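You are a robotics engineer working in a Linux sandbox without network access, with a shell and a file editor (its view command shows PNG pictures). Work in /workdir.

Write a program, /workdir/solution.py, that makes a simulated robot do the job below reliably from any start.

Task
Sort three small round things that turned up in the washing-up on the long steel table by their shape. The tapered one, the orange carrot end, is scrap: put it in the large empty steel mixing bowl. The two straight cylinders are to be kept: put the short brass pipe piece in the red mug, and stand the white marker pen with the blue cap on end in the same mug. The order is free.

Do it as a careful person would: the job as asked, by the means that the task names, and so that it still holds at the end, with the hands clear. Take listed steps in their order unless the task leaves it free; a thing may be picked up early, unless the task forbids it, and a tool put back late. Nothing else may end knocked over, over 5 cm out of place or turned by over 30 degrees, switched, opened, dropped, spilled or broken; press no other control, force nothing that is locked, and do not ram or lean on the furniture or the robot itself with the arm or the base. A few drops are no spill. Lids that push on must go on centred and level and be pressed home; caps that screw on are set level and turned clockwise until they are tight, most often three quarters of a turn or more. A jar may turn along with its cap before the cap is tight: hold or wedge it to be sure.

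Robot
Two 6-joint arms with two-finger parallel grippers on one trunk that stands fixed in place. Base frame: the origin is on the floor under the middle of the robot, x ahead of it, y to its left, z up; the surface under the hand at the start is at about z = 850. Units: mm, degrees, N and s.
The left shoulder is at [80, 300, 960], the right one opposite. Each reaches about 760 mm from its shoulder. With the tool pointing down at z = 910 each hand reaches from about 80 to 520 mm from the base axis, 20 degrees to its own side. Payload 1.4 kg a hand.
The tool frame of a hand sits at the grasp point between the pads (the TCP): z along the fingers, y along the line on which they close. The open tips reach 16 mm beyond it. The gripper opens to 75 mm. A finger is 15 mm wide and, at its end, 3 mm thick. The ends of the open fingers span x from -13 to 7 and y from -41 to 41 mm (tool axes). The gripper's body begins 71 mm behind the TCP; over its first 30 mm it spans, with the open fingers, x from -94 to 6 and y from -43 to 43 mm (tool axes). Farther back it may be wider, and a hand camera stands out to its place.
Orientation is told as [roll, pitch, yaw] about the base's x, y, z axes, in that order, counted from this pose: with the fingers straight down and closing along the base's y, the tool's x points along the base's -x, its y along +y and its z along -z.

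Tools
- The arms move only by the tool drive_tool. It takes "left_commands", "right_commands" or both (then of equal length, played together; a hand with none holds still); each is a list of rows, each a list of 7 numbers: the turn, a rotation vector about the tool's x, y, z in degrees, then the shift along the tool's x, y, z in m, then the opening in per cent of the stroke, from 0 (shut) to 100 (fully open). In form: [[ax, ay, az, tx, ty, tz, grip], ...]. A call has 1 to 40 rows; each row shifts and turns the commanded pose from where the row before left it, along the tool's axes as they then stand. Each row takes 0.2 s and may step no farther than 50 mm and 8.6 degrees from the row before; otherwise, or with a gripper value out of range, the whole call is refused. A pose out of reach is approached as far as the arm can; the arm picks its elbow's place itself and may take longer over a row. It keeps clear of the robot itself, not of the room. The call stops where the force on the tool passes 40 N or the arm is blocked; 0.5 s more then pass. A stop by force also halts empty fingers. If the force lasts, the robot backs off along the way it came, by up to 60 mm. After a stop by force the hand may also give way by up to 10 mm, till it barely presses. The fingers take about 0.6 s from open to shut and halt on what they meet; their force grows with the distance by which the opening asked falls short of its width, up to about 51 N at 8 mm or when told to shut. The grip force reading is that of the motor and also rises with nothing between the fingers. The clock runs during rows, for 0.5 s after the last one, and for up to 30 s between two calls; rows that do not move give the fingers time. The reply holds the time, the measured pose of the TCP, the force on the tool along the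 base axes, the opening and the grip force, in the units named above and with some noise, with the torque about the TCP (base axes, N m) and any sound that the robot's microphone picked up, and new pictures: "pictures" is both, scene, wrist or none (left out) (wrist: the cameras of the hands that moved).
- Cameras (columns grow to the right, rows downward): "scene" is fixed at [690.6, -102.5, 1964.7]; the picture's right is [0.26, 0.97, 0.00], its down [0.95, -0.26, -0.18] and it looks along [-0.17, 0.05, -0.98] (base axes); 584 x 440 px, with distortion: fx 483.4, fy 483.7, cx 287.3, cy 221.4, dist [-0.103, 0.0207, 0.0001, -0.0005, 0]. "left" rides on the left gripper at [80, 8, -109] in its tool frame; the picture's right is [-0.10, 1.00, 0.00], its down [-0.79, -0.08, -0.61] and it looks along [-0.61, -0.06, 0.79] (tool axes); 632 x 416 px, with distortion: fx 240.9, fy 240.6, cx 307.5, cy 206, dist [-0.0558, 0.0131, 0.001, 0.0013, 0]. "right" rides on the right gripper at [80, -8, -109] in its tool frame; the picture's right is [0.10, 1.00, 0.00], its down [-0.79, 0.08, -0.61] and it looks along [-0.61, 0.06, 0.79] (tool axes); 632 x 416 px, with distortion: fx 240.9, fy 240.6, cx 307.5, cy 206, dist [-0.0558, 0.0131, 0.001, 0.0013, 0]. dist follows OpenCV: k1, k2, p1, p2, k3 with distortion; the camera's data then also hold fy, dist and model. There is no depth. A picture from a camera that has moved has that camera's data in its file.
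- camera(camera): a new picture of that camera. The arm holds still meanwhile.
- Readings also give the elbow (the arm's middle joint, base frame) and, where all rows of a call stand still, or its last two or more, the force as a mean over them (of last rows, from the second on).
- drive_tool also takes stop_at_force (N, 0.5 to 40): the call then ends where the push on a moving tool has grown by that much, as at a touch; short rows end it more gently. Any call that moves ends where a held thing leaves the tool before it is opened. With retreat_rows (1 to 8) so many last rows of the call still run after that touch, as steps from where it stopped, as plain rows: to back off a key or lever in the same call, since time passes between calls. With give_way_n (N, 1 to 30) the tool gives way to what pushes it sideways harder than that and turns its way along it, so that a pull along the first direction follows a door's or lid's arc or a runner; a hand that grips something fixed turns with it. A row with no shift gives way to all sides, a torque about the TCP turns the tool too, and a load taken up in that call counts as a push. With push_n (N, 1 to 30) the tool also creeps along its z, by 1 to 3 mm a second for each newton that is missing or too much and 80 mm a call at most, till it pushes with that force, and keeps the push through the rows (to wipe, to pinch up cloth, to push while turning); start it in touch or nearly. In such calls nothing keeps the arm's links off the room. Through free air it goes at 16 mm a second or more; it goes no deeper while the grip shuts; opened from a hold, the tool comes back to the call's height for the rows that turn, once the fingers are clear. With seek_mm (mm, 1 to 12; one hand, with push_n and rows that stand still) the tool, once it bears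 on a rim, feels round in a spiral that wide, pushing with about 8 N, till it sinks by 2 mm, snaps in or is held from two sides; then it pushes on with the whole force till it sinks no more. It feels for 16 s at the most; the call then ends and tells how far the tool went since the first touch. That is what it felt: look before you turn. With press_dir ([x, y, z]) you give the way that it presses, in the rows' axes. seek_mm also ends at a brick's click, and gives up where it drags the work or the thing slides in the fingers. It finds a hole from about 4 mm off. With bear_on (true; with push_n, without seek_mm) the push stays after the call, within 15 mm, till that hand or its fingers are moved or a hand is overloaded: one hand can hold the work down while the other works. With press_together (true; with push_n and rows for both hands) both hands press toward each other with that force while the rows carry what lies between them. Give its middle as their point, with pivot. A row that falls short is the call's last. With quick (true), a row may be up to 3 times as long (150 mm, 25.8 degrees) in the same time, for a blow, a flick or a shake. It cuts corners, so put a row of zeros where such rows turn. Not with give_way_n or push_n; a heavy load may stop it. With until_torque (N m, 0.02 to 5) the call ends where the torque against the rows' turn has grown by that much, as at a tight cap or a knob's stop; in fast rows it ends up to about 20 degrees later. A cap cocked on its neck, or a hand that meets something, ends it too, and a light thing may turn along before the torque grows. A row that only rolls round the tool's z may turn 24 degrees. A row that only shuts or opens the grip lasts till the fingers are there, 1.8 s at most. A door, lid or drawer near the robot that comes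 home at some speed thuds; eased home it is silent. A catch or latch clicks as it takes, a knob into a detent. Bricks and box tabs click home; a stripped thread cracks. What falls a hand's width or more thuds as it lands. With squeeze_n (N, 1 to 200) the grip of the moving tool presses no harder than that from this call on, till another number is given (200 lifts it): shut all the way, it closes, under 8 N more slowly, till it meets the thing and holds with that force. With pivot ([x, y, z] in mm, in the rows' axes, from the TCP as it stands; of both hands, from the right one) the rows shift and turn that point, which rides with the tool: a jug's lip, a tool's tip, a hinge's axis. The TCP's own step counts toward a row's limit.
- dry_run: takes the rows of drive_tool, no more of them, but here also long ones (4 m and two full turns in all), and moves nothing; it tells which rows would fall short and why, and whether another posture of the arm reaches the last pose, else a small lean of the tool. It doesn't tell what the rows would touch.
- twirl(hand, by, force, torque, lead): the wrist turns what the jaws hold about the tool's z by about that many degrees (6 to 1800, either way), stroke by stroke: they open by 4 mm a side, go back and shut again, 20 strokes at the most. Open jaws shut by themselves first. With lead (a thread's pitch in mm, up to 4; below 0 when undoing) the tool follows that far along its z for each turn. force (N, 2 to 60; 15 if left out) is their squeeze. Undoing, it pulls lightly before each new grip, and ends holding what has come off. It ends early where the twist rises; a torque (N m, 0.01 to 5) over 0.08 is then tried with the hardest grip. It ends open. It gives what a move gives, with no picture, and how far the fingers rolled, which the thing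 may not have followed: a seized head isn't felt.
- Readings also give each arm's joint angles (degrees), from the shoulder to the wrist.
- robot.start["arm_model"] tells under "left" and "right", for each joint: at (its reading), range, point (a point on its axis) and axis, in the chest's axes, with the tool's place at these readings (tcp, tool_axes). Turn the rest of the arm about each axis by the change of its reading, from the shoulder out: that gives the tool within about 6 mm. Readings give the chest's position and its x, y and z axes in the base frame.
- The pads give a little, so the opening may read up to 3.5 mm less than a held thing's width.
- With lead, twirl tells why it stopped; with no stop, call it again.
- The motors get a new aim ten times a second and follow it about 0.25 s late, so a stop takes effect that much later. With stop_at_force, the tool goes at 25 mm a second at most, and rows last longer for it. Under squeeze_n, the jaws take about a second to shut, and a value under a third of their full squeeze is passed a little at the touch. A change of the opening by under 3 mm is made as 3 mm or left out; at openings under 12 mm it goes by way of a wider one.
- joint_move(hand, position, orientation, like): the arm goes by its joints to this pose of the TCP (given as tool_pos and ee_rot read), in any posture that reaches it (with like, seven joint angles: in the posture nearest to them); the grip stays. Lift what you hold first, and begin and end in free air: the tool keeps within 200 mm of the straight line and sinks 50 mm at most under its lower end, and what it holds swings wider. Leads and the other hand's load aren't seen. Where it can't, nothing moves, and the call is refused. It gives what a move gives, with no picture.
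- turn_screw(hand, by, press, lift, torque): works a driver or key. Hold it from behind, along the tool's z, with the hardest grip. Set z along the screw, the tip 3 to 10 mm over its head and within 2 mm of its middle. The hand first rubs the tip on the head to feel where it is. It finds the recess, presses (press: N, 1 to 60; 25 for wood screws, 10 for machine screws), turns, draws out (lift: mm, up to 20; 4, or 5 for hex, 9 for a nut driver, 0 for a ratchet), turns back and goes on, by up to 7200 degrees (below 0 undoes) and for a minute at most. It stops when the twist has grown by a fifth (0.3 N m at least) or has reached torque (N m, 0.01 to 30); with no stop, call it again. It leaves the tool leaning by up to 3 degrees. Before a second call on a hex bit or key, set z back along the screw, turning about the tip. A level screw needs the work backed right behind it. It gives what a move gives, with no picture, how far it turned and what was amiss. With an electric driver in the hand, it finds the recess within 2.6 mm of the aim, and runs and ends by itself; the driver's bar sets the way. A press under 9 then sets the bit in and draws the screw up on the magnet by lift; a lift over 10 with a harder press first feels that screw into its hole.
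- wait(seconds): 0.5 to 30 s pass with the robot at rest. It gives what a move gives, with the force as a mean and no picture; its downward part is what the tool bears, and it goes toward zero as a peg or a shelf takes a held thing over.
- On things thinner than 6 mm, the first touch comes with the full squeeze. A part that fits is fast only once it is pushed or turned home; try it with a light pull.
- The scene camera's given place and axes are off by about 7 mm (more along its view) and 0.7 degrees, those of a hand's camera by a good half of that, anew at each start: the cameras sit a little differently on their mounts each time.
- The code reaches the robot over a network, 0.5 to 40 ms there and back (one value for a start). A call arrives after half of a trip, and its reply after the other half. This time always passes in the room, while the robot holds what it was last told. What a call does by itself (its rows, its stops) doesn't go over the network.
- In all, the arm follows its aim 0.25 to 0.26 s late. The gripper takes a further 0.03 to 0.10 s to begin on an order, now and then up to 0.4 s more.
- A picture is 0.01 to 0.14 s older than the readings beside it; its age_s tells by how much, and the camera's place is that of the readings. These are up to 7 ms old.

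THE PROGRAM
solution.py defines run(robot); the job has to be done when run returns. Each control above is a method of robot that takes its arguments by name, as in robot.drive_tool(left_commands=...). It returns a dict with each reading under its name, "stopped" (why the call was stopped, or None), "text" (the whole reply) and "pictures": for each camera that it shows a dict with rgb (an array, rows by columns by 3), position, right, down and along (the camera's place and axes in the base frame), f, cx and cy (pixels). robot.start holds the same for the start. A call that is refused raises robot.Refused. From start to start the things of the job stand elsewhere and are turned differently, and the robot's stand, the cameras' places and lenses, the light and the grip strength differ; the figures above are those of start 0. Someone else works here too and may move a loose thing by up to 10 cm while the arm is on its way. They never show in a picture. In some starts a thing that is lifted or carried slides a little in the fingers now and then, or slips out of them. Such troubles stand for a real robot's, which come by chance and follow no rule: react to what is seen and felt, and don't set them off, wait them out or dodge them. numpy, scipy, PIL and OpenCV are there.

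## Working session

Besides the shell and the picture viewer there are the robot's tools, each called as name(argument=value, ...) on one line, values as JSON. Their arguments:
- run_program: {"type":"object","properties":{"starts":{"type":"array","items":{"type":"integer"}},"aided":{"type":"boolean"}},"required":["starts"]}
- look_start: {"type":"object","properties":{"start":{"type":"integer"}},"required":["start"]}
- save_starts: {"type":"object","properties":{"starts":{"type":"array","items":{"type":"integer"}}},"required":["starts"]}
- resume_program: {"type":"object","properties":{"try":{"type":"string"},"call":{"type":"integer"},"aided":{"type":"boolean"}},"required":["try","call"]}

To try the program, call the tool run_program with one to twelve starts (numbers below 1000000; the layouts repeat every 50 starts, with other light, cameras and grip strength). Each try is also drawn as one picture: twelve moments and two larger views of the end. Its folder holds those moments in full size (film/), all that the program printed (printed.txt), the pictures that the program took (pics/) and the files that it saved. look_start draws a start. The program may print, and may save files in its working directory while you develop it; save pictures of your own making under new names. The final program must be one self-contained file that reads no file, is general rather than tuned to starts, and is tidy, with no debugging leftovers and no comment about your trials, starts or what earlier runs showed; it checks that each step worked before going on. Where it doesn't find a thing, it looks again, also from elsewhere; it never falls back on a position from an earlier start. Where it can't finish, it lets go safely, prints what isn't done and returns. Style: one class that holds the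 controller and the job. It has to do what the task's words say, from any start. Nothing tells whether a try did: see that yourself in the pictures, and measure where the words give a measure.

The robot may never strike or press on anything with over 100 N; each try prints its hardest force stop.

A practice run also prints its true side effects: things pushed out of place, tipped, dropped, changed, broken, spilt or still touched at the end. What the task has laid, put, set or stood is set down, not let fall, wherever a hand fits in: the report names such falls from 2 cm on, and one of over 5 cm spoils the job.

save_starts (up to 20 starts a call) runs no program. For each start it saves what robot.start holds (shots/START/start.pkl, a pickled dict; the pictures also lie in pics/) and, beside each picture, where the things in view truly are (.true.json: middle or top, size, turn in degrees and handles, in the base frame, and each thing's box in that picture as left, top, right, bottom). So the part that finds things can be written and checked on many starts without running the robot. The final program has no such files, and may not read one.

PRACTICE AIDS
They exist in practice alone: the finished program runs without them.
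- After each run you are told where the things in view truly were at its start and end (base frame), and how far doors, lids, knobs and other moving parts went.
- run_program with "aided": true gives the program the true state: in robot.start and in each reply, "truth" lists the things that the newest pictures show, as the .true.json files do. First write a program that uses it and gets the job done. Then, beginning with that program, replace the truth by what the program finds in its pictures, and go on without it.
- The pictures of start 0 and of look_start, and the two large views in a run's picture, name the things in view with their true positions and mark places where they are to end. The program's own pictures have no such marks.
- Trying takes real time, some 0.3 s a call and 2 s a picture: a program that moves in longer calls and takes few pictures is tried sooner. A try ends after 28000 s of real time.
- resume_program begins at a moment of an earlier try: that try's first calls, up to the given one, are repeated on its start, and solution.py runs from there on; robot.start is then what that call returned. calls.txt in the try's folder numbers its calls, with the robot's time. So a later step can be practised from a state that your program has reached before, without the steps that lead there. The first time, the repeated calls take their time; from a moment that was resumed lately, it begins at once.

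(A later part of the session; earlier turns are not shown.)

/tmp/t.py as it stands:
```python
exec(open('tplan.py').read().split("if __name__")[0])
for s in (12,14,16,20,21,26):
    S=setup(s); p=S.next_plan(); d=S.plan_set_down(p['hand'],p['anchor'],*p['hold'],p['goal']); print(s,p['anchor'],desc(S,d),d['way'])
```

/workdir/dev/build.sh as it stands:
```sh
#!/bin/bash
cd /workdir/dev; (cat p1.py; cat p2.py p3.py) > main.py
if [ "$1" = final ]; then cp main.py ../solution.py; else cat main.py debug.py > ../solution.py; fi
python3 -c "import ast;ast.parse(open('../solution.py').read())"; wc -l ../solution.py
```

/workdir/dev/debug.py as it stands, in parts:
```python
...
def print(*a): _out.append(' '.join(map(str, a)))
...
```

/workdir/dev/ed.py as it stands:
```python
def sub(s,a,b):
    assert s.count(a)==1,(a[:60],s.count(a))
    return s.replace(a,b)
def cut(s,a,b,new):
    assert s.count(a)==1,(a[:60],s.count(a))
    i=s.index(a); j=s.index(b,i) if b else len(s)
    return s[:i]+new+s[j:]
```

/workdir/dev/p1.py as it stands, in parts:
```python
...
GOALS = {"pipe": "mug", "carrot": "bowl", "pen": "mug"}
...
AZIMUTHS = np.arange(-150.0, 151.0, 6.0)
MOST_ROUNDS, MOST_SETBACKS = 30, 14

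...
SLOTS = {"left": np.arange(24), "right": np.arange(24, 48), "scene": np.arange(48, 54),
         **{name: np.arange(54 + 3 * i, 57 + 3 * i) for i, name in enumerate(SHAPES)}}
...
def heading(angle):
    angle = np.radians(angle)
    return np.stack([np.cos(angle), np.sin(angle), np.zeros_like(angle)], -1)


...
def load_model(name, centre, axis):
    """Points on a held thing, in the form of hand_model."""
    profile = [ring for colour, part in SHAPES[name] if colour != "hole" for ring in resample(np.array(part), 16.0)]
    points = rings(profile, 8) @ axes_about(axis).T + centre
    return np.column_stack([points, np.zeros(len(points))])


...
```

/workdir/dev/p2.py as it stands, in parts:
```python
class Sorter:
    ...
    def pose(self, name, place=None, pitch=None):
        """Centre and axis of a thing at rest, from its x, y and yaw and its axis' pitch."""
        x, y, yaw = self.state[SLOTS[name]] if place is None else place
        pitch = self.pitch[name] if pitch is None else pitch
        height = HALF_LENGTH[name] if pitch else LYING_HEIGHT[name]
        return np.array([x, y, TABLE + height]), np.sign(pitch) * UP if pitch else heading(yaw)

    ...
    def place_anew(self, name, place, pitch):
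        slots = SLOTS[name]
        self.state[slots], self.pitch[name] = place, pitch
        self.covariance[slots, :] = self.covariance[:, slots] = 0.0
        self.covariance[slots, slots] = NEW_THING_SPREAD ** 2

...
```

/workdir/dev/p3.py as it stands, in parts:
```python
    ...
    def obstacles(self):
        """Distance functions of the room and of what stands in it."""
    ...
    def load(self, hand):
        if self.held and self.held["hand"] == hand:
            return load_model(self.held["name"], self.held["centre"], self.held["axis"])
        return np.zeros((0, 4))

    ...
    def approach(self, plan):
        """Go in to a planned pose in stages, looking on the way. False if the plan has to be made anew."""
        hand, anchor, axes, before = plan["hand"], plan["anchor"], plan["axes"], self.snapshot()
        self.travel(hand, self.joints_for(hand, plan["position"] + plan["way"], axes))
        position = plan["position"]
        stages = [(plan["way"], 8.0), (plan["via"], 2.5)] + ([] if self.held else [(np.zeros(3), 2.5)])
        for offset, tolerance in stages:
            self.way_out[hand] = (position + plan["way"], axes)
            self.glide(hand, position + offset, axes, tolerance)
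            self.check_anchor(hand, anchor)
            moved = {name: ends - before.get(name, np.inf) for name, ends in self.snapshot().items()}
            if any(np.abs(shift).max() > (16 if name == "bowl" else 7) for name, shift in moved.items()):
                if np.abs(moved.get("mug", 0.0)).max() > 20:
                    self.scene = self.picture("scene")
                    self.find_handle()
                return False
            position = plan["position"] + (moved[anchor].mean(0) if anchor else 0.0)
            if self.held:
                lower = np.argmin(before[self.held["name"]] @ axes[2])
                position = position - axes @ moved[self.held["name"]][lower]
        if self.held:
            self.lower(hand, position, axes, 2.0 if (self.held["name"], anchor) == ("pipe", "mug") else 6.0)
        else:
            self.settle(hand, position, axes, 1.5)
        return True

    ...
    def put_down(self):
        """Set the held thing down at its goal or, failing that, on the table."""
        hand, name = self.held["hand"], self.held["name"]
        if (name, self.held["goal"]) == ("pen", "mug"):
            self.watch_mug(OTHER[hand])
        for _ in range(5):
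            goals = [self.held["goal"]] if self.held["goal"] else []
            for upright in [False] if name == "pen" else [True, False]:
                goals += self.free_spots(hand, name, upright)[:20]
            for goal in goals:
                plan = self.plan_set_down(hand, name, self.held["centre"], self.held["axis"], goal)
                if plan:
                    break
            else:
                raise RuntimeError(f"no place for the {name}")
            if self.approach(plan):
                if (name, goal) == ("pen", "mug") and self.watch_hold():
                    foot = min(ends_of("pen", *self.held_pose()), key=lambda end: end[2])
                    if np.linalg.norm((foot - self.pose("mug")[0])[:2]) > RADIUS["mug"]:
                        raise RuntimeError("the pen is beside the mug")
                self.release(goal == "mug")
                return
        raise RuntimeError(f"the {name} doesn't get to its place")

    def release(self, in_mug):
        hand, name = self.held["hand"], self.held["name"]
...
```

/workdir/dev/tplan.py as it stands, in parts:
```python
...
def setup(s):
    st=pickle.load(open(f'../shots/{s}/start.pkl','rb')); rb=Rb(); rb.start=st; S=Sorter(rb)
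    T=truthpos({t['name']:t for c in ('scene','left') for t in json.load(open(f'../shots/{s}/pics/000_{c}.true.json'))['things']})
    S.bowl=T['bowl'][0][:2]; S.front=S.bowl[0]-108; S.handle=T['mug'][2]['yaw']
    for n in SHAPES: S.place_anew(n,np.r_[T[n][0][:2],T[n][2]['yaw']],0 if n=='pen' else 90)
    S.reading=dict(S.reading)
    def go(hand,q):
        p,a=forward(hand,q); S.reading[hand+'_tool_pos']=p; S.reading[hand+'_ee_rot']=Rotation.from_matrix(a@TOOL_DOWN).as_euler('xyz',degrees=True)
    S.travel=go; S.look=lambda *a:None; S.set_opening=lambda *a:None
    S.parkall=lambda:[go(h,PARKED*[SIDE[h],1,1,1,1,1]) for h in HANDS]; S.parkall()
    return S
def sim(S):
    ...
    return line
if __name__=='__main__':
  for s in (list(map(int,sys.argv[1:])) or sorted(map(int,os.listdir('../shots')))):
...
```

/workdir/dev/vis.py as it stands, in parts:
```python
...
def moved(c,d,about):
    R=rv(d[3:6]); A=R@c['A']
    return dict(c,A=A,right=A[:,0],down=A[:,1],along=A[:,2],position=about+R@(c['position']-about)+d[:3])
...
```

run_program(starts=[20,21,22,23,25,26], aided=true)

```text
start 20: the program ran to its end; ended at 480 s after 228 calls; force stops 0; side effects: none; picture: runs/016_start20/film.png
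truly, at the start (base frame, mm): carrot end middle [468.0, -67.0, 867.0], turned 67.0 degrees; large mixing bowl middle [558.0, -325.0, 908.0], turned -90.0 degrees; brass nipple middle [462.0, 6.0, 870.0], turned 141.0 degrees; mug middle [623.0, -34.0, 896.0], turned -96.0 degrees; marker pen middle [587.0, 87.0, 859.0], turned -165.0 degrees; brass stand middle [762.0, -245.0, 970.0], turned -82.0 degrees; stemmed glass middle [715.0, -505.0, 918.0], turned -90.0 degrees; sanitiser spray middle [550.0, 570.0, 985.0], turned 0.0 degrees; table spoon middle [820.0, -355.0, 1000.0], turned -110.0 degrees; table fork middle [820.0, -366.0, 986.0], turned -96.0 degrees; teaspoon middle [815.0, -391.0, 971.0], turned -86.0 degrees; table fork middle [811.0, -402.0, 1004.0], turned -68.0 degrees; table spoon middle [827.0, -398.0, 959.0], turned -65.0 degrees; table fork middle [863.0, -379.0, 961.0], turned 114.0 degrees; serving spoon middle [687.0, -599.0, 1004.0], turned 99.0 degrees; teaspoon middle [829.0, -411.0, 990.0], turned -63.0 degrees
truly, at the end (base frame, mm): carrot end middle [563.0, -321.0, 871.0], turned 11.0 degrees; large mixing bowl middle [558.0, -325.0, 908.0], turned -90.0 degrees; brass nipple middle [642.0, -9.0, 877.0], turned 167.0 degrees; mug middle [626.0, -33.0, 896.0], turned -96.0 degrees; marker pen middle [606.0, -21.0, 924.0], turned 162.0 degrees; sanitiser spray middle [550.0, 570.0, 985.0], turned 0.0 degrees; griddle turner middle [573.0, -695.0, 996.0], turned -75.0 degrees; serving spoon middle [634.0, -657.0, 1000.0], turned 119.0 degrees; serving spoon middle [650.0, -622.0, 993.0], turned 136.0 degrees; serving spoon middle [687.0, -599.0, 1004.0], turned 99.0 degrees; serving spoon middle [658.0, -684.0, 997.0], turned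 92.0 degrees; long tongs middle [494.0, -677.0, 863.0], turned -77.0 degrees; serving spoon middle [699.0, -625.0, 983.0], turned 75.0 degrees; tongs arm middle [543.0, -690.0, 860.0], turned to -0.0 degrees (shut 0.0, open 14.0); serving spoon middle [685.0, -707.0, 1000.0], turned -65.0 degrees; stemmed glass middle [715.0, -505.0, 918.0], turned -90.0 degrees
truly, parts that move: tongs arm turns from 0 (shut) to 14 (open) degrees: -0 at the start, -0 to -0 on the way, -0 at the end; sanitiser spray trigger turns from 0 (shut) to 20 (open) degrees: -0 at the start, -0 to -0 on the way, -0 at the end
['Setback: a move of the left arm ended early (stopped in row 4 (left hand): the held thing left the tool; the commanded pose is now the measured one)']

start 21: the program ran to its end; ended at 589 s after 265 calls; force stops 0; side effects: none; picture: runs/016_start21/film.png
truly, at the start (base frame, mm): carrot end middle [499.0, -69.0, 867.0], turned -70.0 degrees; large mixing bowl middle [558.0, -325.0, 908.0], turned -90.0 degrees; brass nipple middle [540.0, 47.0, 870.0], turned 25.0 degrees; mug middle [627.0, -50.0, 896.0], turned -173.0 degrees; marker pen middle [598.0, 169.0, 859.0], turned 94.0 degrees; brass stand middle [762.0, -245.0, 970.0], turned -82.0 degrees; stemmed glass middle [715.0, -505.0, 918.0], turned -90.0 degrees; sanitiser spray middle [550.0, 570.0, 985.0], turned 0.0 degrees; table spoon middle [820.0, -355.0, 1000.0], turned -110.0 degrees; table fork middle [820.0, -366.0, 986.0], turned -96.0 degrees; teaspoon middle [815.0, -391.0, 971.0], turned -86.0 degrees; table fork middle [811.0, -402.0, 1004.0], turned -68.0 degrees; table spoon middle [827.0, -398.0, 959.0], turned -65.0 degrees; serving spoon middle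 [687.0, -599.0, 1004.0], turned 99.0 degrees; table fork middle [863.0, -379.0, 961.0], turned 114.0 degrees; teaspoon middle [829.0, -411.0, 990.0], turned -63.0 degrees
truly, at the end (base frame, mm): carrot end middle [557.0, -327.0, 871.0], turned -87.0 degrees; large mixing bowl middle [558.0, -325.0, 908.0], turned -90.0 degrees; brass nipple middle [677.0, 18.0, 877.0], turned -143.0 degrees; mug middle [646.0, 14.0, 896.0], turned -175.0 degrees; marker pen middle [647.0, 28.0, 923.0], turned -30.0 degrees; sanitiser spray middle [550.0, 570.0, 985.0], turned 0.0 degrees; griddle turner middle [573.0, -695.0, 996.0], turned -75.0 degrees; serving spoon middle [634.0, -657.0, 1000.0], turned 119.0 degrees; serving spoon middle [650.0, -622.0, 993.0], turned 136.0 degrees; serving spoon middle [687.0, -599.0, 1004.0], turned 99.0 degrees; serving spoon middle [658.0, -684.0, 997.0], turned 92.0 degrees; long tongs middle [494.0, -677.0, 863.0], turned -77.0 degrees; serving spoon middle [699.0, -625.0, 983.0], turned 75.0 degrees; tongs arm middle [543.0, -690.0, 860.0], turned to -0.0 degrees (shut 0.0, open 14.0); serving spoon middle [685.0, -707.0, 1000.0], turned -65.0 degrees; tall steel pot middle [691.0, -649.0, 950.0], turned -90.0 degrees
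truly, parts that move: tongs arm turns from 0 (shut) to 14 (open) degrees: -0 at the start, -0 to -0 on the way, -0 at the end; sanitiser spray trigger turns from 0 (shut) to 20 (open) degrees: -0 at the start, -0 to -0 on the way, -0 at the end
['Setback: a move of the right arm ended early (stopped in row 4 (right hand): the held thing left the tool; the commanded pose is now the measured one)', 'Setback: a move of the left arm ended early (stopped in row 4 (left hand): the held thing left the tool; the commanded pose is now the measured one)']

start 22: the program ran to its end; ended at 367 s after 180 calls; force stops 0; side effects: none; picture: runs/016_start22/film.png
truly, at the start (base frame, mm): carrot end middle [520.0, 83.0, 867.0], turned 91.0 degrees; large mixing bowl middle [608.0, -225.0, 908.0], turned -90.0 degrees; brass nipple middle [626.0, 140.0, 870.0], turned 153.0 degrees; mug middle [662.0, 46.0, 896.0], turned 179.0 degrees; marker pen middle [600.0, 300.0, 859.0], turned -73.0 degrees; long tongs middle [544.0, -577.0, 863.0], turned -77.0 degrees; tongs arm middle [593.0, -590.0, 860.0], turned to -0.0 degrees (shut 0.0, open 14.0); sanitiser spray middle [600.0, 670.0, 985.0], turned 0.0 degrees; griddle turner middle [623.0, -595.0, 996.0], turned -75.0 degrees
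truly, at the end (base frame, mm): carrot end middle [654.0, -228.0, 871.0], turned 55.0 degrees; large mixing bowl middle [608.0, -225.0, 908.0], turned -90.0 degrees; brass nipple middle [695.0, 41.0, 877.0], turned 157.0 degrees; mug middle [665.0, 46.0, 896.0], turned 180.0 degrees; marker pen middle [660.0, 44.0, 924.0], turned -31.0 degrees; griddle turner middle [623.0, -595.0, 996.0], turned -75.0 degrees; serving spoon middle [684.0, -557.0, 1000.0], turned 119.0 degrees; serving spoon middle [700.0, -522.0, 993.0], turned 136.0 degrees; long tongs middle [544.0, -577.0, 863.0], turned -77.0 degrees; serving spoon middle [708.0, -584.0, 997.0], turned 92.0 degrees; serving spoon middle [737.0, -499.0, 1004.0], turned 99.0 degrees; serving spoon middle [735.0, -607.0, 1000.0], turned -66.0 degrees; serving spoon middle [749.0, -525.0, 983.0], turned 75.0 degrees; table fork middle [617.0, -815.0, 970.0], turned 103.0 degrees; serving spoon middle [677.0, -717.0, 1014.0], turned -77.0 degrees; serving spoon middle [772.0, -594.0, 996.0], turned -10.0 degrees
truly, parts that move: tongs arm turns from 0 (shut) to 14 (open) degrees: -0 at the start, -0 to -0 on the way, -0 at the end; sanitiser spray trigger turns from 0 (shut) to 20 (open) degrees: -0 at the start, -0 to -0 on the way, -0 at the end
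[]

start 23: the program ran to its end; ended at 418 s after 196 calls; force stops 0; side effects: none; picture: runs/016_start23/film.png
truly, at the start (base frame, mm): carrot end middle [514.0, -44.0, 867.0], turned 64.0 degrees; large mixing bowl middle [558.0, -275.0, 908.0], turned -90.0 degrees; brass nipple middle [529.0, 19.0, 870.0], turned 110.0 degrees; mug middle [619.0, 16.0, 896.0], turned 65.0 degrees; marker pen middle [566.0, 196.0, 859.0], turned 152.0 degrees; stemmed glass middle [715.0, -455.0, 918.0], turned -90.0 degrees; brass stand middle [762.0, -195.0, 970.0], turned -82.0 degrees; long tongs middle [494.0, -627.0, 863.0], turned -77.0 degrees; teaspoon middle [815.0, -341.0, 971.0], turned -86.0 degrees; table spoon middle [820.0, -305.0, 1000.0], turned -110.0 degrees; serving spoon middle [687.0, -549.0, 1004.0], turned 99.0 degrees; table fork middle [820.0, -316.0, 986.0], turned -96.0 degrees; tongs arm middle [543.0, -640.0, 860.0], turned to -0.0 degrees (shut 0.0, open 14.0); serving spoon middle [650.0, -572.0, 993.0], turned 136.0 degrees; table fork middle [811.0, -352.0, 1004.0], turned -68.0 degrees; table spoon middle [827.0, -348.0, 959.0], turned -65.0 degrees
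truly, at the end (base frame, mm): carrot end middle [607.0, -257.0, 871.0], turned 86.0 degrees; large mixing bowl middle [558.0, -275.0, 908.0], turned -90.0 degrees; brass nipple middle [615.0, 84.0, 877.0], turned 0.0 degrees; mug middle [623.0, 104.0, 896.0], turned 67.0 degrees; marker pen middle [639.0, 94.0, 924.0], turned 29.0 degrees; griddle turner middle [573.0, -645.0, 996.0], turned -75.0 degrees; serving spoon middle [634.0, -607.0, 1000.0], turned 119.0 degrees; serving spoon middle [650.0, -572.0, 993.0], turned 136.0 degrees; serving spoon middle [658.0, -634.0, 997.0], turned 92.0 degrees; serving spoon middle [687.0, -549.0, 1004.0], turned 99.0 degrees; long tongs middle [494.0, -627.0, 863.0], turned -77.0 degrees; tongs arm middle [543.0, -640.0, 860.0], turned to -0.0 degrees (shut 0.0, open 14.0); serving spoon middle [699.0, -575.0, 983.0], turned 75.0 degrees; serving spoon middle [685.0, -657.0, 1000.0], turned -66.0 degrees; serving spoon middle [722.0, -644.0, 996.0], turned -10.0 degrees; tall steel pot middle [691.0, -599.0, 950.0], turned -90.0 degrees
truly, parts that move: tongs arm turns from 0 (shut) to 14 (open) degrees: -0 at the start, -0 to -0 on the way, -0 at the end; sanitiser spray trigger turns from 0 (shut) to 20 (open) degrees: -0 at the start, -0 to -0 on the way, -0 at the end
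['Setback: a move of the right arm ended early (stopped in row 4 (right hand): the held thing left the tool; the commanded pose is now the measured one)']

start 25: the program ran to its end; ended at 403 s after 208 calls; force stops 0; side effects: none; picture: runs/016_start25/film.png
truly, at the start (base frame, mm): carrot end middle [466.0, -1.0, 867.0], turned 106.0 degrees; large mixing bowl middle [558.0, -325.0, 908.0], turned -90.0 degrees; brass nipple middle [599.0, 84.0, 870.0], turned 104.0 degrees; mug middle [622.0, -44.0, 896.0], turned 176.0 degrees; marker pen middle [592.0, 169.0, 859.0], turned 31.0 degrees; brass stand middle [762.0, -245.0, 970.0], turned -82.0 degrees; stemmed glass middle [715.0, -505.0, 918.0], turned -90.0 degrees; sanitiser spray middle [550.0, 570.0, 985.0], turned 0.0 degrees; table spoon middle [820.0, -355.0, 1000.0], turned -110.0 degrees; table fork middle [820.0, -366.0, 986.0], turned -96.0 degrees; teaspoon middle [815.0, -391.0, 971.0], turned -86.0 degrees; table fork middle [811.0, -402.0, 1004.0], turned -68.0 degrees; table spoon middle [827.0, -398.0, 959.0], turned -65.0 degrees; serving spoon middle [687.0, -599.0, 1004.0], turned 99.0 degrees; teaspoon middle [829.0, -411.0, 990.0], turned -63.0 degrees; teaspoon middle [847.0, -378.0, 1005.0], turned 86.0 degrees
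truly, at the end (base frame, mm): carrot end middle [558.0, -323.0, 871.0], turned 94.0 degrees; large mixing bowl middle [558.0, -325.0, 908.0], turned -90.0 degrees; brass nipple middle [655.0, -53.0, 877.0], turned 125.0 degrees; mug middle [623.0, -44.0, 896.0], turned 177.0 degrees; marker pen middle [621.0, -52.0, 924.0], turned 93.0 degrees; sanitiser spray middle [550.0, 570.0, 985.0], turned 0.0 degrees; griddle turner middle [573.0, -695.0, 996.0], turned -75.0 degrees; serving spoon middle [634.0, -657.0, 1000.0], turned 119.0 degrees; serving spoon middle [650.0, -622.0, 993.0], turned 136.0 degrees; serving spoon middle [687.0, -599.0, 1004.0], turned 99.0 degrees; serving spoon middle [658.0, -684.0, 997.0], turned 92.0 degrees; long tongs middle [494.0, -677.0, 863.0], turned -77.0 degrees; serving spoon middle [699.0, -625.0, 983.0], turned 75.0 degrees; tongs arm middle [543.0, -690.0, 860.0], turned to -0.0 degrees (shut 0.0, open 14.0); serving spoon middle [685.0, -707.0, 1000.0], turned -66.0 degrees; tall steel pot middle [691.0, -649.0, 950.0], turned -90.0 degrees
truly, parts that move: tongs arm turns from 0 (shut) to 14 (open) degrees: -0 at the start, -0 to -0 on the way, -0 at the end; sanitiser spray trigger turns from 0 (shut) to 20 (open) degrees: -0 at the start, -0 to -0 on the way, -0 at the end
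["Setback: the pipe can't be taken where it is now"]

start 26: the program ran to its end; ended at 437 s after 212 calls; force stops 0; side effects: none; picture: runs/016_start26/film.png
truly, at the start (base frame, mm): carrot end middle [593.0, 85.0, 867.0], turned 78.0 degrees; large mixing bowl middle [608.0, -225.0, 908.0], turned -90.0 degrees; brass nipple middle [516.0, 96.0, 870.0], turned 50.0 degrees; mug middle [693.0, 67.0, 896.0], turned 99.0 degrees; marker pen middle [629.0, 204.0, 859.0], turned 1.0 degrees; long tongs middle [544.0, -577.0, 863.0], turned -77.0 degrees; tongs arm middle [593.0, -590.0, 860.0], turned to -0.0 degrees (shut 0.0, open 14.0); sanitiser spray middle [600.0, 670.0, 985.0], turned 0.0 degrees; griddle turner middle [623.0, -595.0, 996.0], turned -75.0 degrees
truly, at the end (base frame, mm): carrot end middle [647.0, -219.0, 871.0], turned 66.0 degrees; large mixing bowl middle [608.0, -225.0, 908.0], turned -90.0 degrees; brass nipple middle [711.0, 43.0, 877.0], turned 103.0 degrees; mug middle [695.0, 66.0, 896.0], turned 99.0 degrees; marker pen middle [677.0, 44.0, 923.0], turned 167.0 degrees; griddle turner middle [623.0, -595.0, 996.0], turned -75.0 degrees; serving spoon middle [684.0, -557.0, 1000.0], turned 119.0 degrees; serving spoon middle [700.0, -522.0, 993.0], turned 136.0 degrees; long tongs middle [544.0, -577.0, 863.0], turned -77.0 degrees; serving spoon middle [708.0, -584.0, 997.0], turned 92.0 degrees; tongs arm middle [593.0, -590.0, 860.0], turned to -0.0 degrees (shut 0.0, open 14.0); serving spoon middle [737.0, -499.0, 1004.0], turned 99.0 degrees; serving spoon middle [735.0, -607.0, 1000.0], turned -66.0 degrees; serving spoon middle [749.0, -525.0, 983.0], turned 75.0 degrees; table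 fork middle [617.0, -815.0, 970.0], turned 103.0 degrees; serving spoon middle [677.0, -717.0, 1014.0], turned -77.0 degrees
truly, parts that move: tongs arm turns from 0 (shut) to 14 (open) degrees: -0 at the start, -0 to -0 on the way, -0 at the end; sanitiser spray trigger turns from 0 (shut) to 20 (open) degrees: -0 at the start, -0 to -0 on the way, -0 at the end
[]
```

```bash
cd /workdir/runs; for s in 20 21 23 25; do echo == $s; grep -nE "Setback|APPROACH|  ->|LYING" 016_start$s/out.txt | cut -c1-150; done
```

```text
== 20
26:[41] APPROACH right pipe->mug sc=7.8 p=[462.2   3.  892.3] az=-6 tilt=48 way=[-34.7   3.6  54.9] q=[ 46.  31.  94.  19. -33.  37.] op=52.0
32:  -> True
35:[56] APPROACH right mug-> sc=-9.0 p=[638.7 -18.7 928.4] az=24 tilt=48 way=[-14.6  -6.5  68.2] q=[27. 53. 49. 27. -0. -1.] op=None
40:  -> True
48:[78] APPROACH right carrot->bowl sc=34.7 p=[470.5 -70.7 872.7] az=36 tilt=24 way=[-14.5 -10.6  62.5] q=[29. 32. 87. 34.  5. -9.] op=55.0
54:  -> True
57:[94] APPROACH right bowl-> sc=18.0 p=[ 557.3 -328.9  875.8] az=-18 tilt=24 way=[  0.   0. 125.] q=[-3. 38. 77. 38. -4. 11.] op=None
61:  -> True
69:[123] APPROACH left pen->mug sc=16.4 p=[545.8  68.6 867.3] az=-135 tilt=-30 way=[-15.8 -15.8  61. ] q=[-39.  60.  50.  66.  30.  96.] op=66.0
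75:  -> True
77:Setback: a move of the left arm ended early (stopped in row 4 (left hand): the held thing left the tool; the commanded pose is now the measured one
85:[144] APPROACH left pen->[497.5 -50.  -90.    0. ] sc=40.8 p=[590.8  73.3 869.2] az=15 tilt=42 way=[-29.8  -7.9  57.2] q=[-28.  50.  64.  32.  28. 
91:  -> True
94:[162] APPROACH left None-> sc=14.6 p=[497.2 -19.  871.3] az=-90 tilt=40 way=[ 0.  0. 70.] q=[-29.  48.  65.  43. -34.  53.] op=None
98:  -> True
106:[182] APPROACH left pen->mug sc=20.8 p=[500.9   1.4 868.3] az=79 tilt=-18 way=[ 2.5 13.3 63.6] q=[ -24.   56.   53.   66.  -17. -105.] op=42.0
112:  -> True
118:[202] APPROACH left mug-> sc=19.5 p=[608.2 -25.2 970.7] az=-18 tilt=68 way=[ 21.5   4.6 105. ] q=[-34.  39.  79.  -6.  15.  -7.] op=None
126:  -> True
== 21
26:[41] APPROACH right pipe->mug sc=5.1 p=[536.1  45.9 891.8] az=-6 tilt=54 way=[-38.6   4.1  52.2] q=[ 45.  51.  64.  26. -41.  33.] op=52.0
32:  -> True
34:Setback: a move of the right arm ended early (stopped in row 4 (right hand): the held thing left the tool; the commanded pose is now the measured o
39:[60] t=145 look scene gone=[] carrot[ 0.7 -1.6] mug[ 2.  -1.6] pen[3.5 0.2] pipe(LYING)[ 1.3 -1.8] (0.5s)
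42:[61] APPROACH left pipe->mug sc=-19.4 p=[521.5  21.6 870.8] az=88 tilt=-30 way=[ 0.8 22.3 61. ] q=[ -19.   51.   66.   51.  -29. -111.] op=74.0
44:[65] t=165 look left gone=[] carrot[ 0.6 -1.7] mug[ 1.5 -1.7] pipe(LYING)[ 1.2 -1.8] (0.7s)
45:[70] t=171 look left gone=[] carrot[ 0.8 -1.3] mug[ 1.4 -1.8] pipe(LYING)[ 1.3 -1.7] (0.7s)
46:[73] t=174 look left gone=[] carrot[ 0.9 -1.3] pipe(LYING)[ 1.2 -1.6] (0.6s)
48:  -> True
51:[79] APPROACH left mug-> sc=-12.7 p=[672.1  15.4 940.2] az=6 tilt=64 way=[-20.4  -2.1  66.9] q=[-32.  58.  48.  14.  33. -21.] op=None
56:  -> True
64:[102] APPROACH right carrot->bowl sc=35.9 p=[498.7 -70.3 872.7] az=0 tilt=24 way=[-18.    0.   62.5] q=[ 30.  44.  68.  49. -13.  26.] op=55.0
70:  -> True
73:[119] APPROACH right bowl-> sc=18.1 p=[ 559.7 -329.7  876.8] az=-18 tilt=24 way=[-24.7   8.  122.3] q=[-1. 43. 69. 47. -8. 13.] op=None
77:  -> True
85:[147] APPROACH left pen->[507.6 375.  -90.    0. ] sc=49.0 p=[598.7 199.8 868.6] az=-77 tilt=48 way=[-7.9 34.  54.9] q=[ -1.  56.  52.  55. -47.  6
93:  -> True
96:[165] APPROACH left None-> sc=17.0 p=[503.3 344.6 872.3] az=82 tilt=46 way=[ 0.  0. 70.] q=[ -5.  37.  85.  54.  45. -87.] op=None
100:  -> True
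108:[187] APPROACH left pen->mug sc=25.9 p=[496.9 330.8 869. ] az=-97 tilt=0 way=[ 0.  0. 65.] q=[-1. 36. 82. 60. -1. 95.] op=42.0
114:  -> True
120:[206] APPROACH left mug-> sc=19.5 p=[641.1   8.7 965.5] az=-30 tilt=88 way=[ 19.1  11.  105. ] q=[-25.  41.  96. -48.  -5.  -1.] op=None
122:Setback: a move of the left arm ended early (stopped in row 4 (left hand): the held thing left the tool; the commanded pose is now the measured on
131:[215] APPROACH left pen->mug sc=28.2 p=[551.4 314.  868.6] az=-103 tilt=-12 way=[-2.  -8.8 64.4] q=[-7. 48. 64. 64. 11. 95.] op=42.0
137:  -> True
143:[237] APPROACH left mug-> sc=20.7 p=[642.3  30.8 965.3] az=-30 tilt=76 way=[ 19.1 -11.  105. ] q=[-23.  37.  90. -26.  -7.   1.] op=None
151:  -> True
== 23
26:[42] APPROACH right pipe->mug sc=7.8 p=[523.9  24.8 892.3] az=-12 tilt=48 way=[-34.1   7.2  54.9] q=[ 43.  47.  65.  34. -38.  41.] op=52.0
32:  -> True
34:Setback: a move of the right arm ended early (stopped in row 4 (right hand): the held thing left the tool; the commanded pose is now the measured o
42:[64] APPROACH left pipe->mug sc=17.0 p=[504.6  27.7 892.8] az=-66 tilt=42 way=[-12.5  28.1  57.2] q=[-26.  38.  80.  29. -24.  33.] op=52.0
48:  -> True
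51:[81] APPROACH left mug-> sc=-1.9 p=[623.5 102.5 924.4] az=-12 tilt=40 way=[-23.4   5.   65.8] q=[-21.  58.  37.  48.   7.  -5.] op=None
56:  -> True
64:[100] APPROACH right carrot->bowl sc=25.4 p=[511.5 -39.2 878. ] az=-6 tilt=48 way=[-34.3   8.   54.6] q=[ 40.  37.  87.  21. -37.  28.] op=46.0
70:  -> True
73:[115] APPROACH right bowl-> sc=17.8 p=[ 604.4 -257.3  878.8] az=18 tilt=48 way=[  0.   0. 125.] q=[  2.  33.  94.   4.  12. -13.] op=None
77:  -> True
85:[143] APPROACH left pen->mug sc=11.6 p=[524.7 226.1 867.3] az=-247 tilt=-30 way=[-8.6 20.6 61. ] q=[   4.   39.   89.   45.  -26. -111.] op=66.0
91:  -> True
97:[164] APPROACH left mug-> sc=19.4 p=[614.3 108.4 980.9] az=-42 tilt=68 way=[-16.3  14.7 105. ] q=[-14.  34.  84.   0. -25.  13.] op=None
102:  -> False
103:[169] APPROACH left mug-> sc=19.9 p=[630.3 109.4 979.6] az=-36 tilt=64 way=[-21.9   2.3 105. ] q=[-15.  37.  76.   8. -18.  11.] op=None
111:  -> True
== 25
26:[41] APPROACH left pipe->mug sc=1.3 p=[604.5  87.8 892.3] az=-60 tilt=48 way=[-17.4  30.2  54.9] q=[-14.  47.  67.  27. -33.  30.] op=52.0
29:[48] t=110 look left gone=[] carrot[ 5.8 -1.7] mug[ 5.9 -1.3] pen[ 5.9 -0.9] pipe(LYING)[  9.1 -37.2] (0.9s)
30:  -> False
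31:Setback: the pipe can't be taken where it is now
38:[55] APPROACH left pipe->mug sc=-5.4 p=[583.5  -7.7 892.3] az=-66 tilt=48 way=[-14.2  31.9  54.9] q=[-25.  51.  61.  27. -30.  26.] op=52.0
44:  -> True
47:[71] APPROACH left mug-> sc=-13.9 p=[653.5 -50.2 935.9] az=-36 tilt=56 way=[-26.6  19.3  61.8] q=[-29.  62.  36.  25.  -6.  -1.] op=None
54:  -> True
62:[99] APPROACH right carrot->bowl sc=36.1 p=[470.6  -2.3 872.7] az=0 tilt=24 way=[-18.    0.   62.5] q=[ 38.  48.  62.  54. -14.  35.] op=55.0
68:  -> True
71:[116] APPROACH right bowl-> sc=17.2 p=[ 563.5 -327.5  876.9] az=-12 tilt=24 way=[-25.4   5.4 122.3] q=[-3. 44. 68. 47. -3.  9.] op=None
75:  -> True
83:[144] APPROACH left pen->mug sc=19.6 p=[559.  141.6 868.3] az=-129 tilt=-18 way=[ -8.5 -10.5  63.6] q=[-28.  53.  58.  65.  17.  97.] op=66.0
89:  -> True
95:[166] APPROACH left mug-> sc=17.1 p=[626.9 -37.2 976. ] az=-30 tilt=68 way=[ 19.1 -11.  105. ] q=[-31.  41.  73.  -4.   0.  -5.] op=None
104:  -> False
105:[178] APPROACH left mug-> sc=19.2 p=[620.7 -49.  983.6] az=-42 tilt=72 way=[ 20.9   6.8 105. ] q=[-29.  41.  76.  -9. -13.  -0.] op=None
113:  -> True
```

```bash
cd /workdir/dev; grep -n "slants" p3.py; PYTHONPATH=.:$PYTHONPATH python3 /tmp/t.py
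```

```text
125:            slants = np.array([0.4, 1.0, 0.0] if goal == "mug" else [0.0, 0.4, 1.0])
126:            return (125.0 if goal == "bowl" else 70.0) * unit(UP - slants[:, None] * axes[:, None, :, 2])
12 pipe l sc=-8 az=-24 t=48 [-15.   7.  68.]
14 pipe l sc=-11 az=-18 t=56 [-17.   6.  68.]
16 pipe l sc=-14 az=-24 t=64 [-19.   8.  67.]
20 pipe r sc=-8 az=24 t=48 [-15.  -7.  68.]
21 pipe r sc=-9 az=24 t=48 [-26. -12.  64.]
26 pipe l sc=-14 az=-42 t=64 [-15.  14.  67.]
```

```bash
cd /workdir/dev; sed -n 26,46p ../runs/016_start25/out.txt | cut -c1-200;  sed -n 95,116p ../runs/016_start25/out.txt | cut -c1-220; python3 rep.py 016_start25 45 48 
```

```text
[41] APPROACH left pipe->mug sc=1.3 p=[604.5  87.8 892.3] az=-60 tilt=48 way=[-17.4  30.2  54.9] q=[-14.  47.  67.  27. -33.  30.] op=52.0
    route left n=44 clear=[ 63.  56.  59.  80. 107. 130. 134. 109.  89.  75.  68.] (0.4s)
[45] t=106 look left gone=[] carrot[ 5.7 -1.8] mug[ 6.1 -1.3] pen[ 6.1 -0.7] pipe[ 6.1 -1. ] (1.0s)
[48] t=110 look left gone=[] carrot[ 5.8 -1.7] mug[ 5.9 -1.3] pen[ 5.9 -0.9] pipe(LYING)[  9.1 -37.2] (0.9s)
  -> False
Setback: the pipe can't be taken where it is now
    route left n=43 clear=[ 68.  68.  75.  90. 112. 131. 102.  75.  55.  41.  55.] (0.4s)
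[54] t=124 look scene gone=[] carrot[ 5.7 -1.8] mug[ 5.9 -1.2] pen[ 6.  -0.8] pipe[ 5.3 -2.8] (0.4s)
    mug masses [2.2 0. ] {} true [-59.   36.2 -26. ]
[54] t=124 look scene gone=[] carrot[ 5.6 -1.8] mug[ 5.9 -1.2] pen[ 6.1 -0.8] pipe[ 5.4 -2.9] (0.6s)
[54] PLAN (0.5s)
[55] opening left 52 -> 52.2 f=0.0
[55] APPROACH left pipe->mug sc=-5.4 p=[583.5  -7.7 892.3] az=-66 tilt=48 way=[-14.2  31.9  54.9] q=[-25.  51.  61.  27. -30.  26.] op=52.0
    route left n=48 clear=[ 58.  45.  74. 101. 134. 147. 126. 108.  98.  88.  82.  64.] (0.5s)
[59] t=140 look left gone=[] carrot[ 5.7 -1.7] mug[ 5.9 -1.3] pipe[ 5.2 -2.4] (0.9s)
[62] t=144 look left gone=[] carrot[ 5.9 -1.2] mug[ 5.6 -1.5] pipe[ 5.  -2.3] (0.9s)
[65] t=147 look left gone=[] carrot[ 6.  -0.9] pipe[ 5.  -2.3] (0.7s)
    settle tol=1.5 n=0 bias=[ 0.  -0.5 -0.7] miss=[ 0.4 -0.4 -0.1] rot=[ 0.1 -0.1 -0. ]
  -> True
[66] opening left 0 -> 21.1 f=42.6
[71] t=155 look left gone=[] carrot[ 6. -1.] mug[ 6.1 -1.1] | held c=[14.3 -1.8 18. ] ax=[-74.4   0.4 -66.8] sup=0.56 op=21.1 err=[ 5.2 -2.   0.5] true=[566.  20. 926.] (0.4s)
[166] APPROACH left mug-> sc=17.1 p=[626.9 -37.2 976. ] az=-30 tilt=68 way=[ 19.1 -11.  105. ] q=[-31.  41.  73.  -4.   0.  -5.] op=None
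    route left n=52 clear=[63. 60. 58. 59. 59. 62. 69. 62. 37. 36. 32.] (0.7s)
    settle tol=8.0 n=2 bias=[-0.2 -0.5  3.7] miss=[-0.1  1.2 -7.4] rot=[0.6 0.9 0.2]
[172] t=346 look left gone=[] | held c=[48.3  0.2 23.8] ax=[95.1  0.6 30.8] sup=0.70 op=16.6 err=[ 6.6 -0.9  3. ] true=[ 642.  -47. 1017.] (0.3s)
[173] t=346 look right gone=[] mug[ 5.9 -2.1] | held c=[48.3  0.2 23.8] ax=[95.1  0.6 30.8] sup=0.70 op=16.6 err=[ 6.6 -0.9  3. ] true=[ 642.  -47. 1017.] (0.2s)
    SIDE c=[51.5  0.2 23.9] ax=[95.8  0.6 28.6] sup=0.85 foot=[-4.6  3.7 93.9] relerr=[-0.3  1.7 -0.1] (0.0s)
[177] t=351 look left gone=[] mug[ 7.  -1.4] | held c=[53.1  0.3 24.4] ax=[95.8  0.5 28.6] sup=0.86 op=16.6 err=[ 5.   1.6 -1.9] true=[627. -40. 972.] (0.5s)
[178] t=351 look right gone=[] mug[ 7.  -1.4] | held c=[53.1  0.3 24.4] ax=[95.8  0.5 28.6] sup=0.86 op=16.6 err=[ 5.   1.6 -1.9] true=[627. -40. 972.] (0.2s)
    SIDE c=[55.5  0.2 26.5] ax=[95.7  0.5 28.9] sup=0.89 foot=[-19.3  10.8  43.9] relerr=[-1.   2.5 -4.9] (0.0s)
  -> False
[178] APPROACH left mug-> sc=19.2 p=[620.7 -49.  983.6] az=-42 tilt=72 way=[ 20.9   6.8 105. ] q=[-29.  41.  76.  -9. -13.  -0.] op=None
    route left n=17 clear=[12. 13. 13. 13. 14. 13. 15. 16. 17. 18. 20. 22. 23. 24. 27. 31. 35.] (0.3s)
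[185] t=363 look left gone=[] | held c=[53.2  0.1 25.7] ax=[95.7  0.5 28.9] sup=0.64 op=16.6 err=[ 6.8  1.4 -2.7] true=[ 640.  -50. 1032.] (0.3s)
[186] t=363 look right gone=[] mug[ 6.9 -1.3] | held c=[53.2  0.1 25.7] ax=[95.7  0.5 28.9] sup=0.64 op=16.6 err=[ 6.8  1.4 -2.7] true=[ 640.  -50. 1032.] (0.2s)
    SIDE c=[52.8  0.1 26.1] ax=[95.6  0.5 29.5] sup=0.96 foot=[ -0.8  -1.7 106. ] relerr=[ 0.2  2.4 -2.5] (0.0s)
[190] t=368 look left gone=[] mug[ 6.3 -2.3] | held c=[53.2  0.  25.9] ax=[95.6  0.4 29.4] sup=0.79 op=16.6 err=[ 6.1 -1.5 -3.3] true=[621. -51. 978.] (0.5s)
[191] t=368 look right gone=[] mug[ 6.3 -2.2] | held c=[53.2  0.  25.9] ax=[95.6  0.4 29.4] sup=0.79 op=16.6 err=[ 6.1 -1.5 -3.3] true=[621. -51. 978.] (0.2s)
    SIDE c=[55.6 -0.  26.1] ax=[95.9  0.4 28.3] sup=0.92 foot=[-20.3  -3.3  48.8] relerr=[-0.6  1.1 -5.7] (0.0s)
  -> True
[196] t=374 look right gone=[] mug[ 6.2 -2.2] | held c=[55.6 -0.  26.1] ax=[95.9  0.4 28.3] sup=0.92 op=16.6 err=[ 6.3 -1.  -5.8] true=[621. -53. 931.] (0.2s)
    SIDE c=[55.7 -0.  25.9] ax=[95.9  0.4 28.3] sup=0.79 foot=[-19.9  -5.4   1.7] relerr=[-0.1  1.3 -5.8] (1.9s)
[197] opening left 33 -> 32.6 f=0.1
45 ({'carrot', 'pen', 'pipe', 'mug'}, set()) None
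48 ({'carrot', 'pen', 'pipe', 'mug'}, set()) None
```

View /workdir/dev/m1.png

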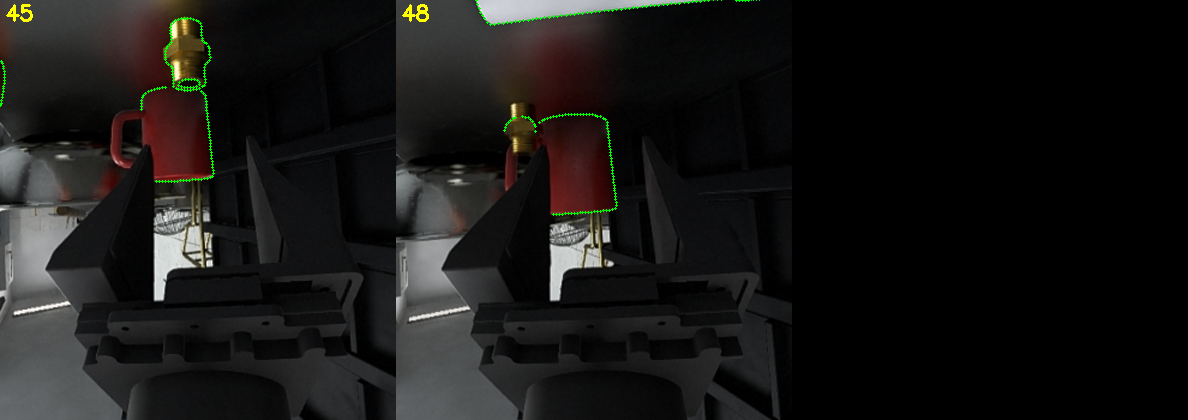

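```bash
cd /workdir/dev; cp p1.py p1.v3; cp p2.py p2.v3; cp p3.py p3.v3; cat > /tmp/e.py <<'EOF'
from ed import *
s=open('p3.py').read()
s=sub(s,"""            if any(np.abs(shift).max() > (16 if name == "bowl" else 7) for name, shift in moved.items()):
                if np.abs(moved.get("mug", 0.0)).max() > 20:
""","""            changed = [name for name, shift in moved.items() if np.abs(shift).max() > (16 if name == "bowl" else 7)]
            if changed:
                far = [name for name in changed if np.abs(moved[name]).max() > 20]
                if far and not self.held:
                    raise RuntimeError(f"the {far[0]} has moved")
                if "mug" in far:
""")
s=sub(s,"""                self.release(goal == "mug")
                return
""","""                self.release(goal == "mug")
                if goal == GOALS[name]:
                    self.setbacks = 0
                return
""")
open('p3.py','w').write(s)
s=open('p1.py').read()
s=sub(s,"MOST_ROUNDS, MOST_SETBACKS = 30, 14","MOST_ROUNDS, MOST_SETBACKS = 36, 12")
open('p1.py','w').write(s)
EOF
PYTHONPATH=.:$PYTHONPATH python3 /tmp/e.py; ./build.sh
cat > tmc.py <<'EOF'
exec(open('tplan.py').read().split("if __name__")[0])
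mode,seed,N=sys.argv[1],int(sys.argv[2]),int(sys.argv[3])
rg=np.random.default_rng(seed); shots=sorted(map(int,os.listdir('../shots')))
for i in range(N):
    s=shots[rg.integers(len(shots))]; S=setup(s)
    name=['pipe','carrot','pen','mug'][rg.integers(4)] if mode=='move' else ['pipe','pipe','carrot','pen'][rg.integers(4)]
    old=S.state[SLOTS[name]].copy(); pitch=S.pitch[name]
    for _ in range(300):
        d=rg.uniform(25,100) if mode=='move' else rg.uniform(0,90)
        pl=old+np.r_[d*heading(rg.uniform(0,360))[:2],0 if mode=='move' else rg.uniform(0,360)]
        if mode!='move': pitch=0
        c,a=S.pose(name,pl,pitch); pts=load_model(name,c,a)[:,:3]
        room=min(g(pts).min() for k,g in S.obstacles().items() if k not in (name,'table') and not (name=='mug' and k=='handle'))
        if room>(15 if mode=='move' else 0) and c[0]-S.front>(40 if name=='mug' else 12) and np.linalg.norm(c[:2]-S.bowl)>150: break
    else: continue
    S.place_anew(name,pl,pitch); t0=time.time(); 
    for sb in (0,2,4):
        S.setbacks=sb
        try: line=sim(S)
        except TypeError: line=' FAIL setdown'
        if 'FAIL' not in line: break
    print(i,s,name,pl,f"front={S.front:.0f} room={room:.0f} mug={S.pose('mug')[0][:2]} sb={sb} relays={line.count('>')} {time.time()-t0:.0f}s",line[line.find('FAIL'):] if 'FAIL' in line else '',flush=True)
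EOF
export OMP_NUM_THREADS=1 OPENBLAS_NUM_THREADS=1; (timeout 560 python3 tmc.py move 1 70 > a.txt 2>&1 &) ; timeout 560 python3 tmc.py fall 2 70 > b.txt 2>&1; sleep 3; wc -l a.txt b.txt; grep -v "sb=0" a.txt b.txt
```

```text
1570 ../solution.py
  37 a.txt
  44 b.txt
  81 total
a.txt:24 15 pen [672. 235. -88.] front=450 room=18 mug=[633.  52.] sb=4 relays=0 99s FAIL ['pen']
a.txt:31 21 mug [ 567.  -48. -173.] front=450 room=21 mug=[567. -48.] sb=4 relays=0 171s FAIL ['carrot']
b.txt:3 6 carrot [ 483. -142.   37.] front=450 room=39 mug=[634. -42.] sb=4 relays=0 37s FAIL ['carrot']
b.txt:7 23 carrot [540. -93. 243.] front=450 room=21 mug=[612.   1.] sb=4 relays=0 35s FAIL ['carrot']
b.txt:8 2 carrot [593. -47. 191.] front=500 room=56 mug=[617.  62.] sb=4 relays=0 46s FAIL ['carrot']
b.txt:28 3 carrot [ 612. -108.  248.] front=500 room=51 mug=[690.  11.] sb=4 relays=0 28s FAIL ['carrot']
b.txt:35 11 carrot [ 502. -125.  440.] front=450 room=1 mug=[619.  33.] sb=4 relays=0 37s FAIL ['carrot']
b.txt:40 22 pipe [621. 116. 238.] front=500 room=30 mug=[679.  46.] sb=4 relays=0 88s FAIL ['pipe', 'pen']
```

```bash
cd /workdir/dev; cat > tmv.py <<'EOF'
import pickle,glob,numpy as np,sys
np.set_printoptions(precision=0,suppress=True,linewidth=200)
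seen=set()
for f in sorted(glob.glob('../runs/*/log.pkl')):
    if len(sys.argv)>1 and f.split('/')[2][:3]<sys.argv[1]: continue
    try: L=pickle.load(open(f,'rb'))
    except Exception as e: continue
    last={}; n=-1; rd=None; front=None
    for e in L:
        if len(e)!=3: break
        name,k,r=e
        if name=='look': continue
        n+=1
        if 'left_tool_pos' in r: prev,rd=rd,r
        for t in r.get('truth') or []:
            nm=t['name']
            if nm not in('carrot end','brass nipple','mug','marker pen','large mixing bowl'): continue
            c=np.array(t['centre'],float)
            if nm.startswith('large') and front is None: front=c[0]-108
            if nm in last and prev and np.linalg.norm(c-last[nm][0])>12 and abs(c[2]-last[nm][0][2])<2 and c[2]<912 and min(rd['left_gripper_force'],99)+0<1e9:
                near=min(np.linalg.norm(np.array(x[h+'_tool_pos'])-last[nm][0]) for h in('left','right') for x in (prev,rd))
                print(f.split('/')[2],n,last[nm][1],nm,last[nm][0],'->',c,'d',round(np.linalg.norm(c-last[nm][0])),'depth',c[0]-(front or 0),'near',round(near))
            last[nm]=(c,n)
        if r.get('stopped') and 'left the tool' in r['stopped']: print(f.split('/')[2],n,'SLIP',[ (h,np.array(r[h+'_tool_pos'])) for h in('left','right') if h+' hand' in r['stopped']])
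EOF
python3 tmv.py 2>&1 | awk '$0 !~ /near [0-9]?[0-9]$/ || /SLIP/ || /bowl|mug/' | cut -c1-150 | head -70; python3 tmv.py 2>&1 | grep -E "near [0-9]?[0-9]$" | grep -vE "bowl|mug" | cut -c1-150 | head -30
```

```text
007_start0 7 6 mug [628. -21. 896.] -> [642.  42. 896.] d 65 depth 192.0 near 170
007_start0 8 7 mug [642.  42. 896.] -> [648.  65. 896.] d 24 depth 198.0 near 131
007_start18 11 10 mug [636.  48. 896.] -> [584.  25. 896.] d 57 depth 134.0 near 122
011_start1 41 40 mug [575. 132. 896.] -> [522. 149. 896.] d 56 depth 72.0 near 127
012_start5 142 SLIP [('left', array([591., 250., 926.]))]
013_start10 58 SLIP [('right', array([483.,  25., 928.]))]
014_start13 56 SLIP [('left', array([471., 135., 958.]))]
014_start13 133 SLIP [('left', array([549., 324., 895.]))]
014_start16 74 SLIP [('left', array([514., 107., 899.]))]
014_start16 101 SLIP [('right', array([471.,  96., 947.]))]
016_start20 137 SLIP [('left', array([542.,  92., 904.]))]
016_start21 43 42 mug [627. -50. 896.] -> [646.  14. 896.] d 67 depth 196.0 near 173
016_start21 54 SLIP [('right', array([540.,  49., 932.]))]
016_start21 207 SLIP [('left', array([555., 313., 935.]))]
016_start23 54 53 mug [619.  16. 896.] -> [622. 116. 896.] d 100 depth 172.0 near 93
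016_start23 54 SLIP [('right', array([528.,  28., 914.]))]
016_start23 155 154 brass nipple [605. 102. 880.] -> [610.  79. 880.] d 24 depth 160.0 near 139
016_start23 155 154 mug [623. 116. 896.] -> [622. 104. 896.] d 12 depth 172.0 near 142
009_start4 168 167 marker pen [552. 207. 859.] -> [534. 193. 859.] d 23 depth 84.0 near 50
011_start1 144 143 marker pen [582. 255. 859.] -> [562. 230. 859.] d 32 depth 112.0 near 47
011_start2 216 215 marker pen [537. 223. 859.] -> [550. 224. 859.] d 13 depth 50.0 near 51
012_start4 135 134 marker pen [552. 207. 859.] -> [534. 194. 859.] d 22 depth 84.0 near 49
012_start7 180 179 marker pen [487. -46. 859.] -> [471. -47. 860.] d 16 depth 21.0 near 39
012_start8 262 261 marker pen [642. 148. 860.] -> [660. 151. 860.] d 18 depth 210.0 near 55
013_start10 223 222 marker pen [487.   8. 859.] -> [451.  -9. 859.] d 40 depth 1.0 near 44
013_start11 142 141 marker pen [559. 296. 859.] -> [543. 314. 859.] d 24 depth 93.0 near 47
014_start13 131 130 marker pen [585. 288. 859.] -> [569. 264. 860.] d 29 depth 118.0 near 49
014_start14 46 45 brass nipple [579.  30. 870.] -> [631. -29. 870.] d 79 depth 131.0 near 69
014_start15 43 42 brass nipple [518.  96. 870.] -> [545.  47. 870.] d 56 depth 95.0 near 95
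014_start16 416 415 marker pen [555. 263. 859.] -> [545. 242. 859.] d 23 depth 45.0 near 50
015_start13 140 139 marker pen [585. 288. 859.] -> [568. 274. 859.] d 22 depth 117.0 near 47
015_start14 180 179 marker pen [591. 260. 859.] -> [603. 263. 859.] d 12 depth 103.0 near 42
015_start16 43 42 brass nipple [524. 104. 870.] -> [571.  25. 870.] d 92 depth 71.0 near 90
015_start16 138 137 marker pen [555. 263. 859.] -> [542. 255. 859.] d 15 depth 42.0 near 44
015_start19 149 148 marker pen [591. 265. 859.] -> [578. 241. 859.] d 27 depth 128.0 near 46
016_start20 135 134 marker pen [587.  87. 859.] -> [576. 109. 859.] d 25 depth 126.0 near 48
016_start20 157 156 marker pen [605. 100. 861.] -> [616.  89. 861.] d 16 depth 166.0 near 30
016_start22 43 42 brass nipple [626. 140. 870.] -> [689. 160. 870.] d 66 depth 189.0 near 92
016_start23 54 53 brass nipple [529.  21. 870.] -> [507.  20. 870.] d 22 depth 57.0 near 32
016_start23 155 154 marker pen [566. 196. 859.] -> [550. 168. 859.] d 32 depth 100.0 near 44
016_start25 46 45 brass nipple [599.  84. 870.] -> [585.  19. 870.] d 66 depth 135.0 near 73
016_start25 47 46 brass nipple [585.  19. 870.] -> [580.  -9. 870.] d 28 depth 130.0 near 94
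016_start25 157 156 marker pen [592. 169. 859.] -> [590. 187. 859.] d 18 depth 140.0 near 46
016_start26 43 42 brass nipple [516.  96. 870.] -> [548. 154. 870.] d 66 depth 48.0 near 89
```

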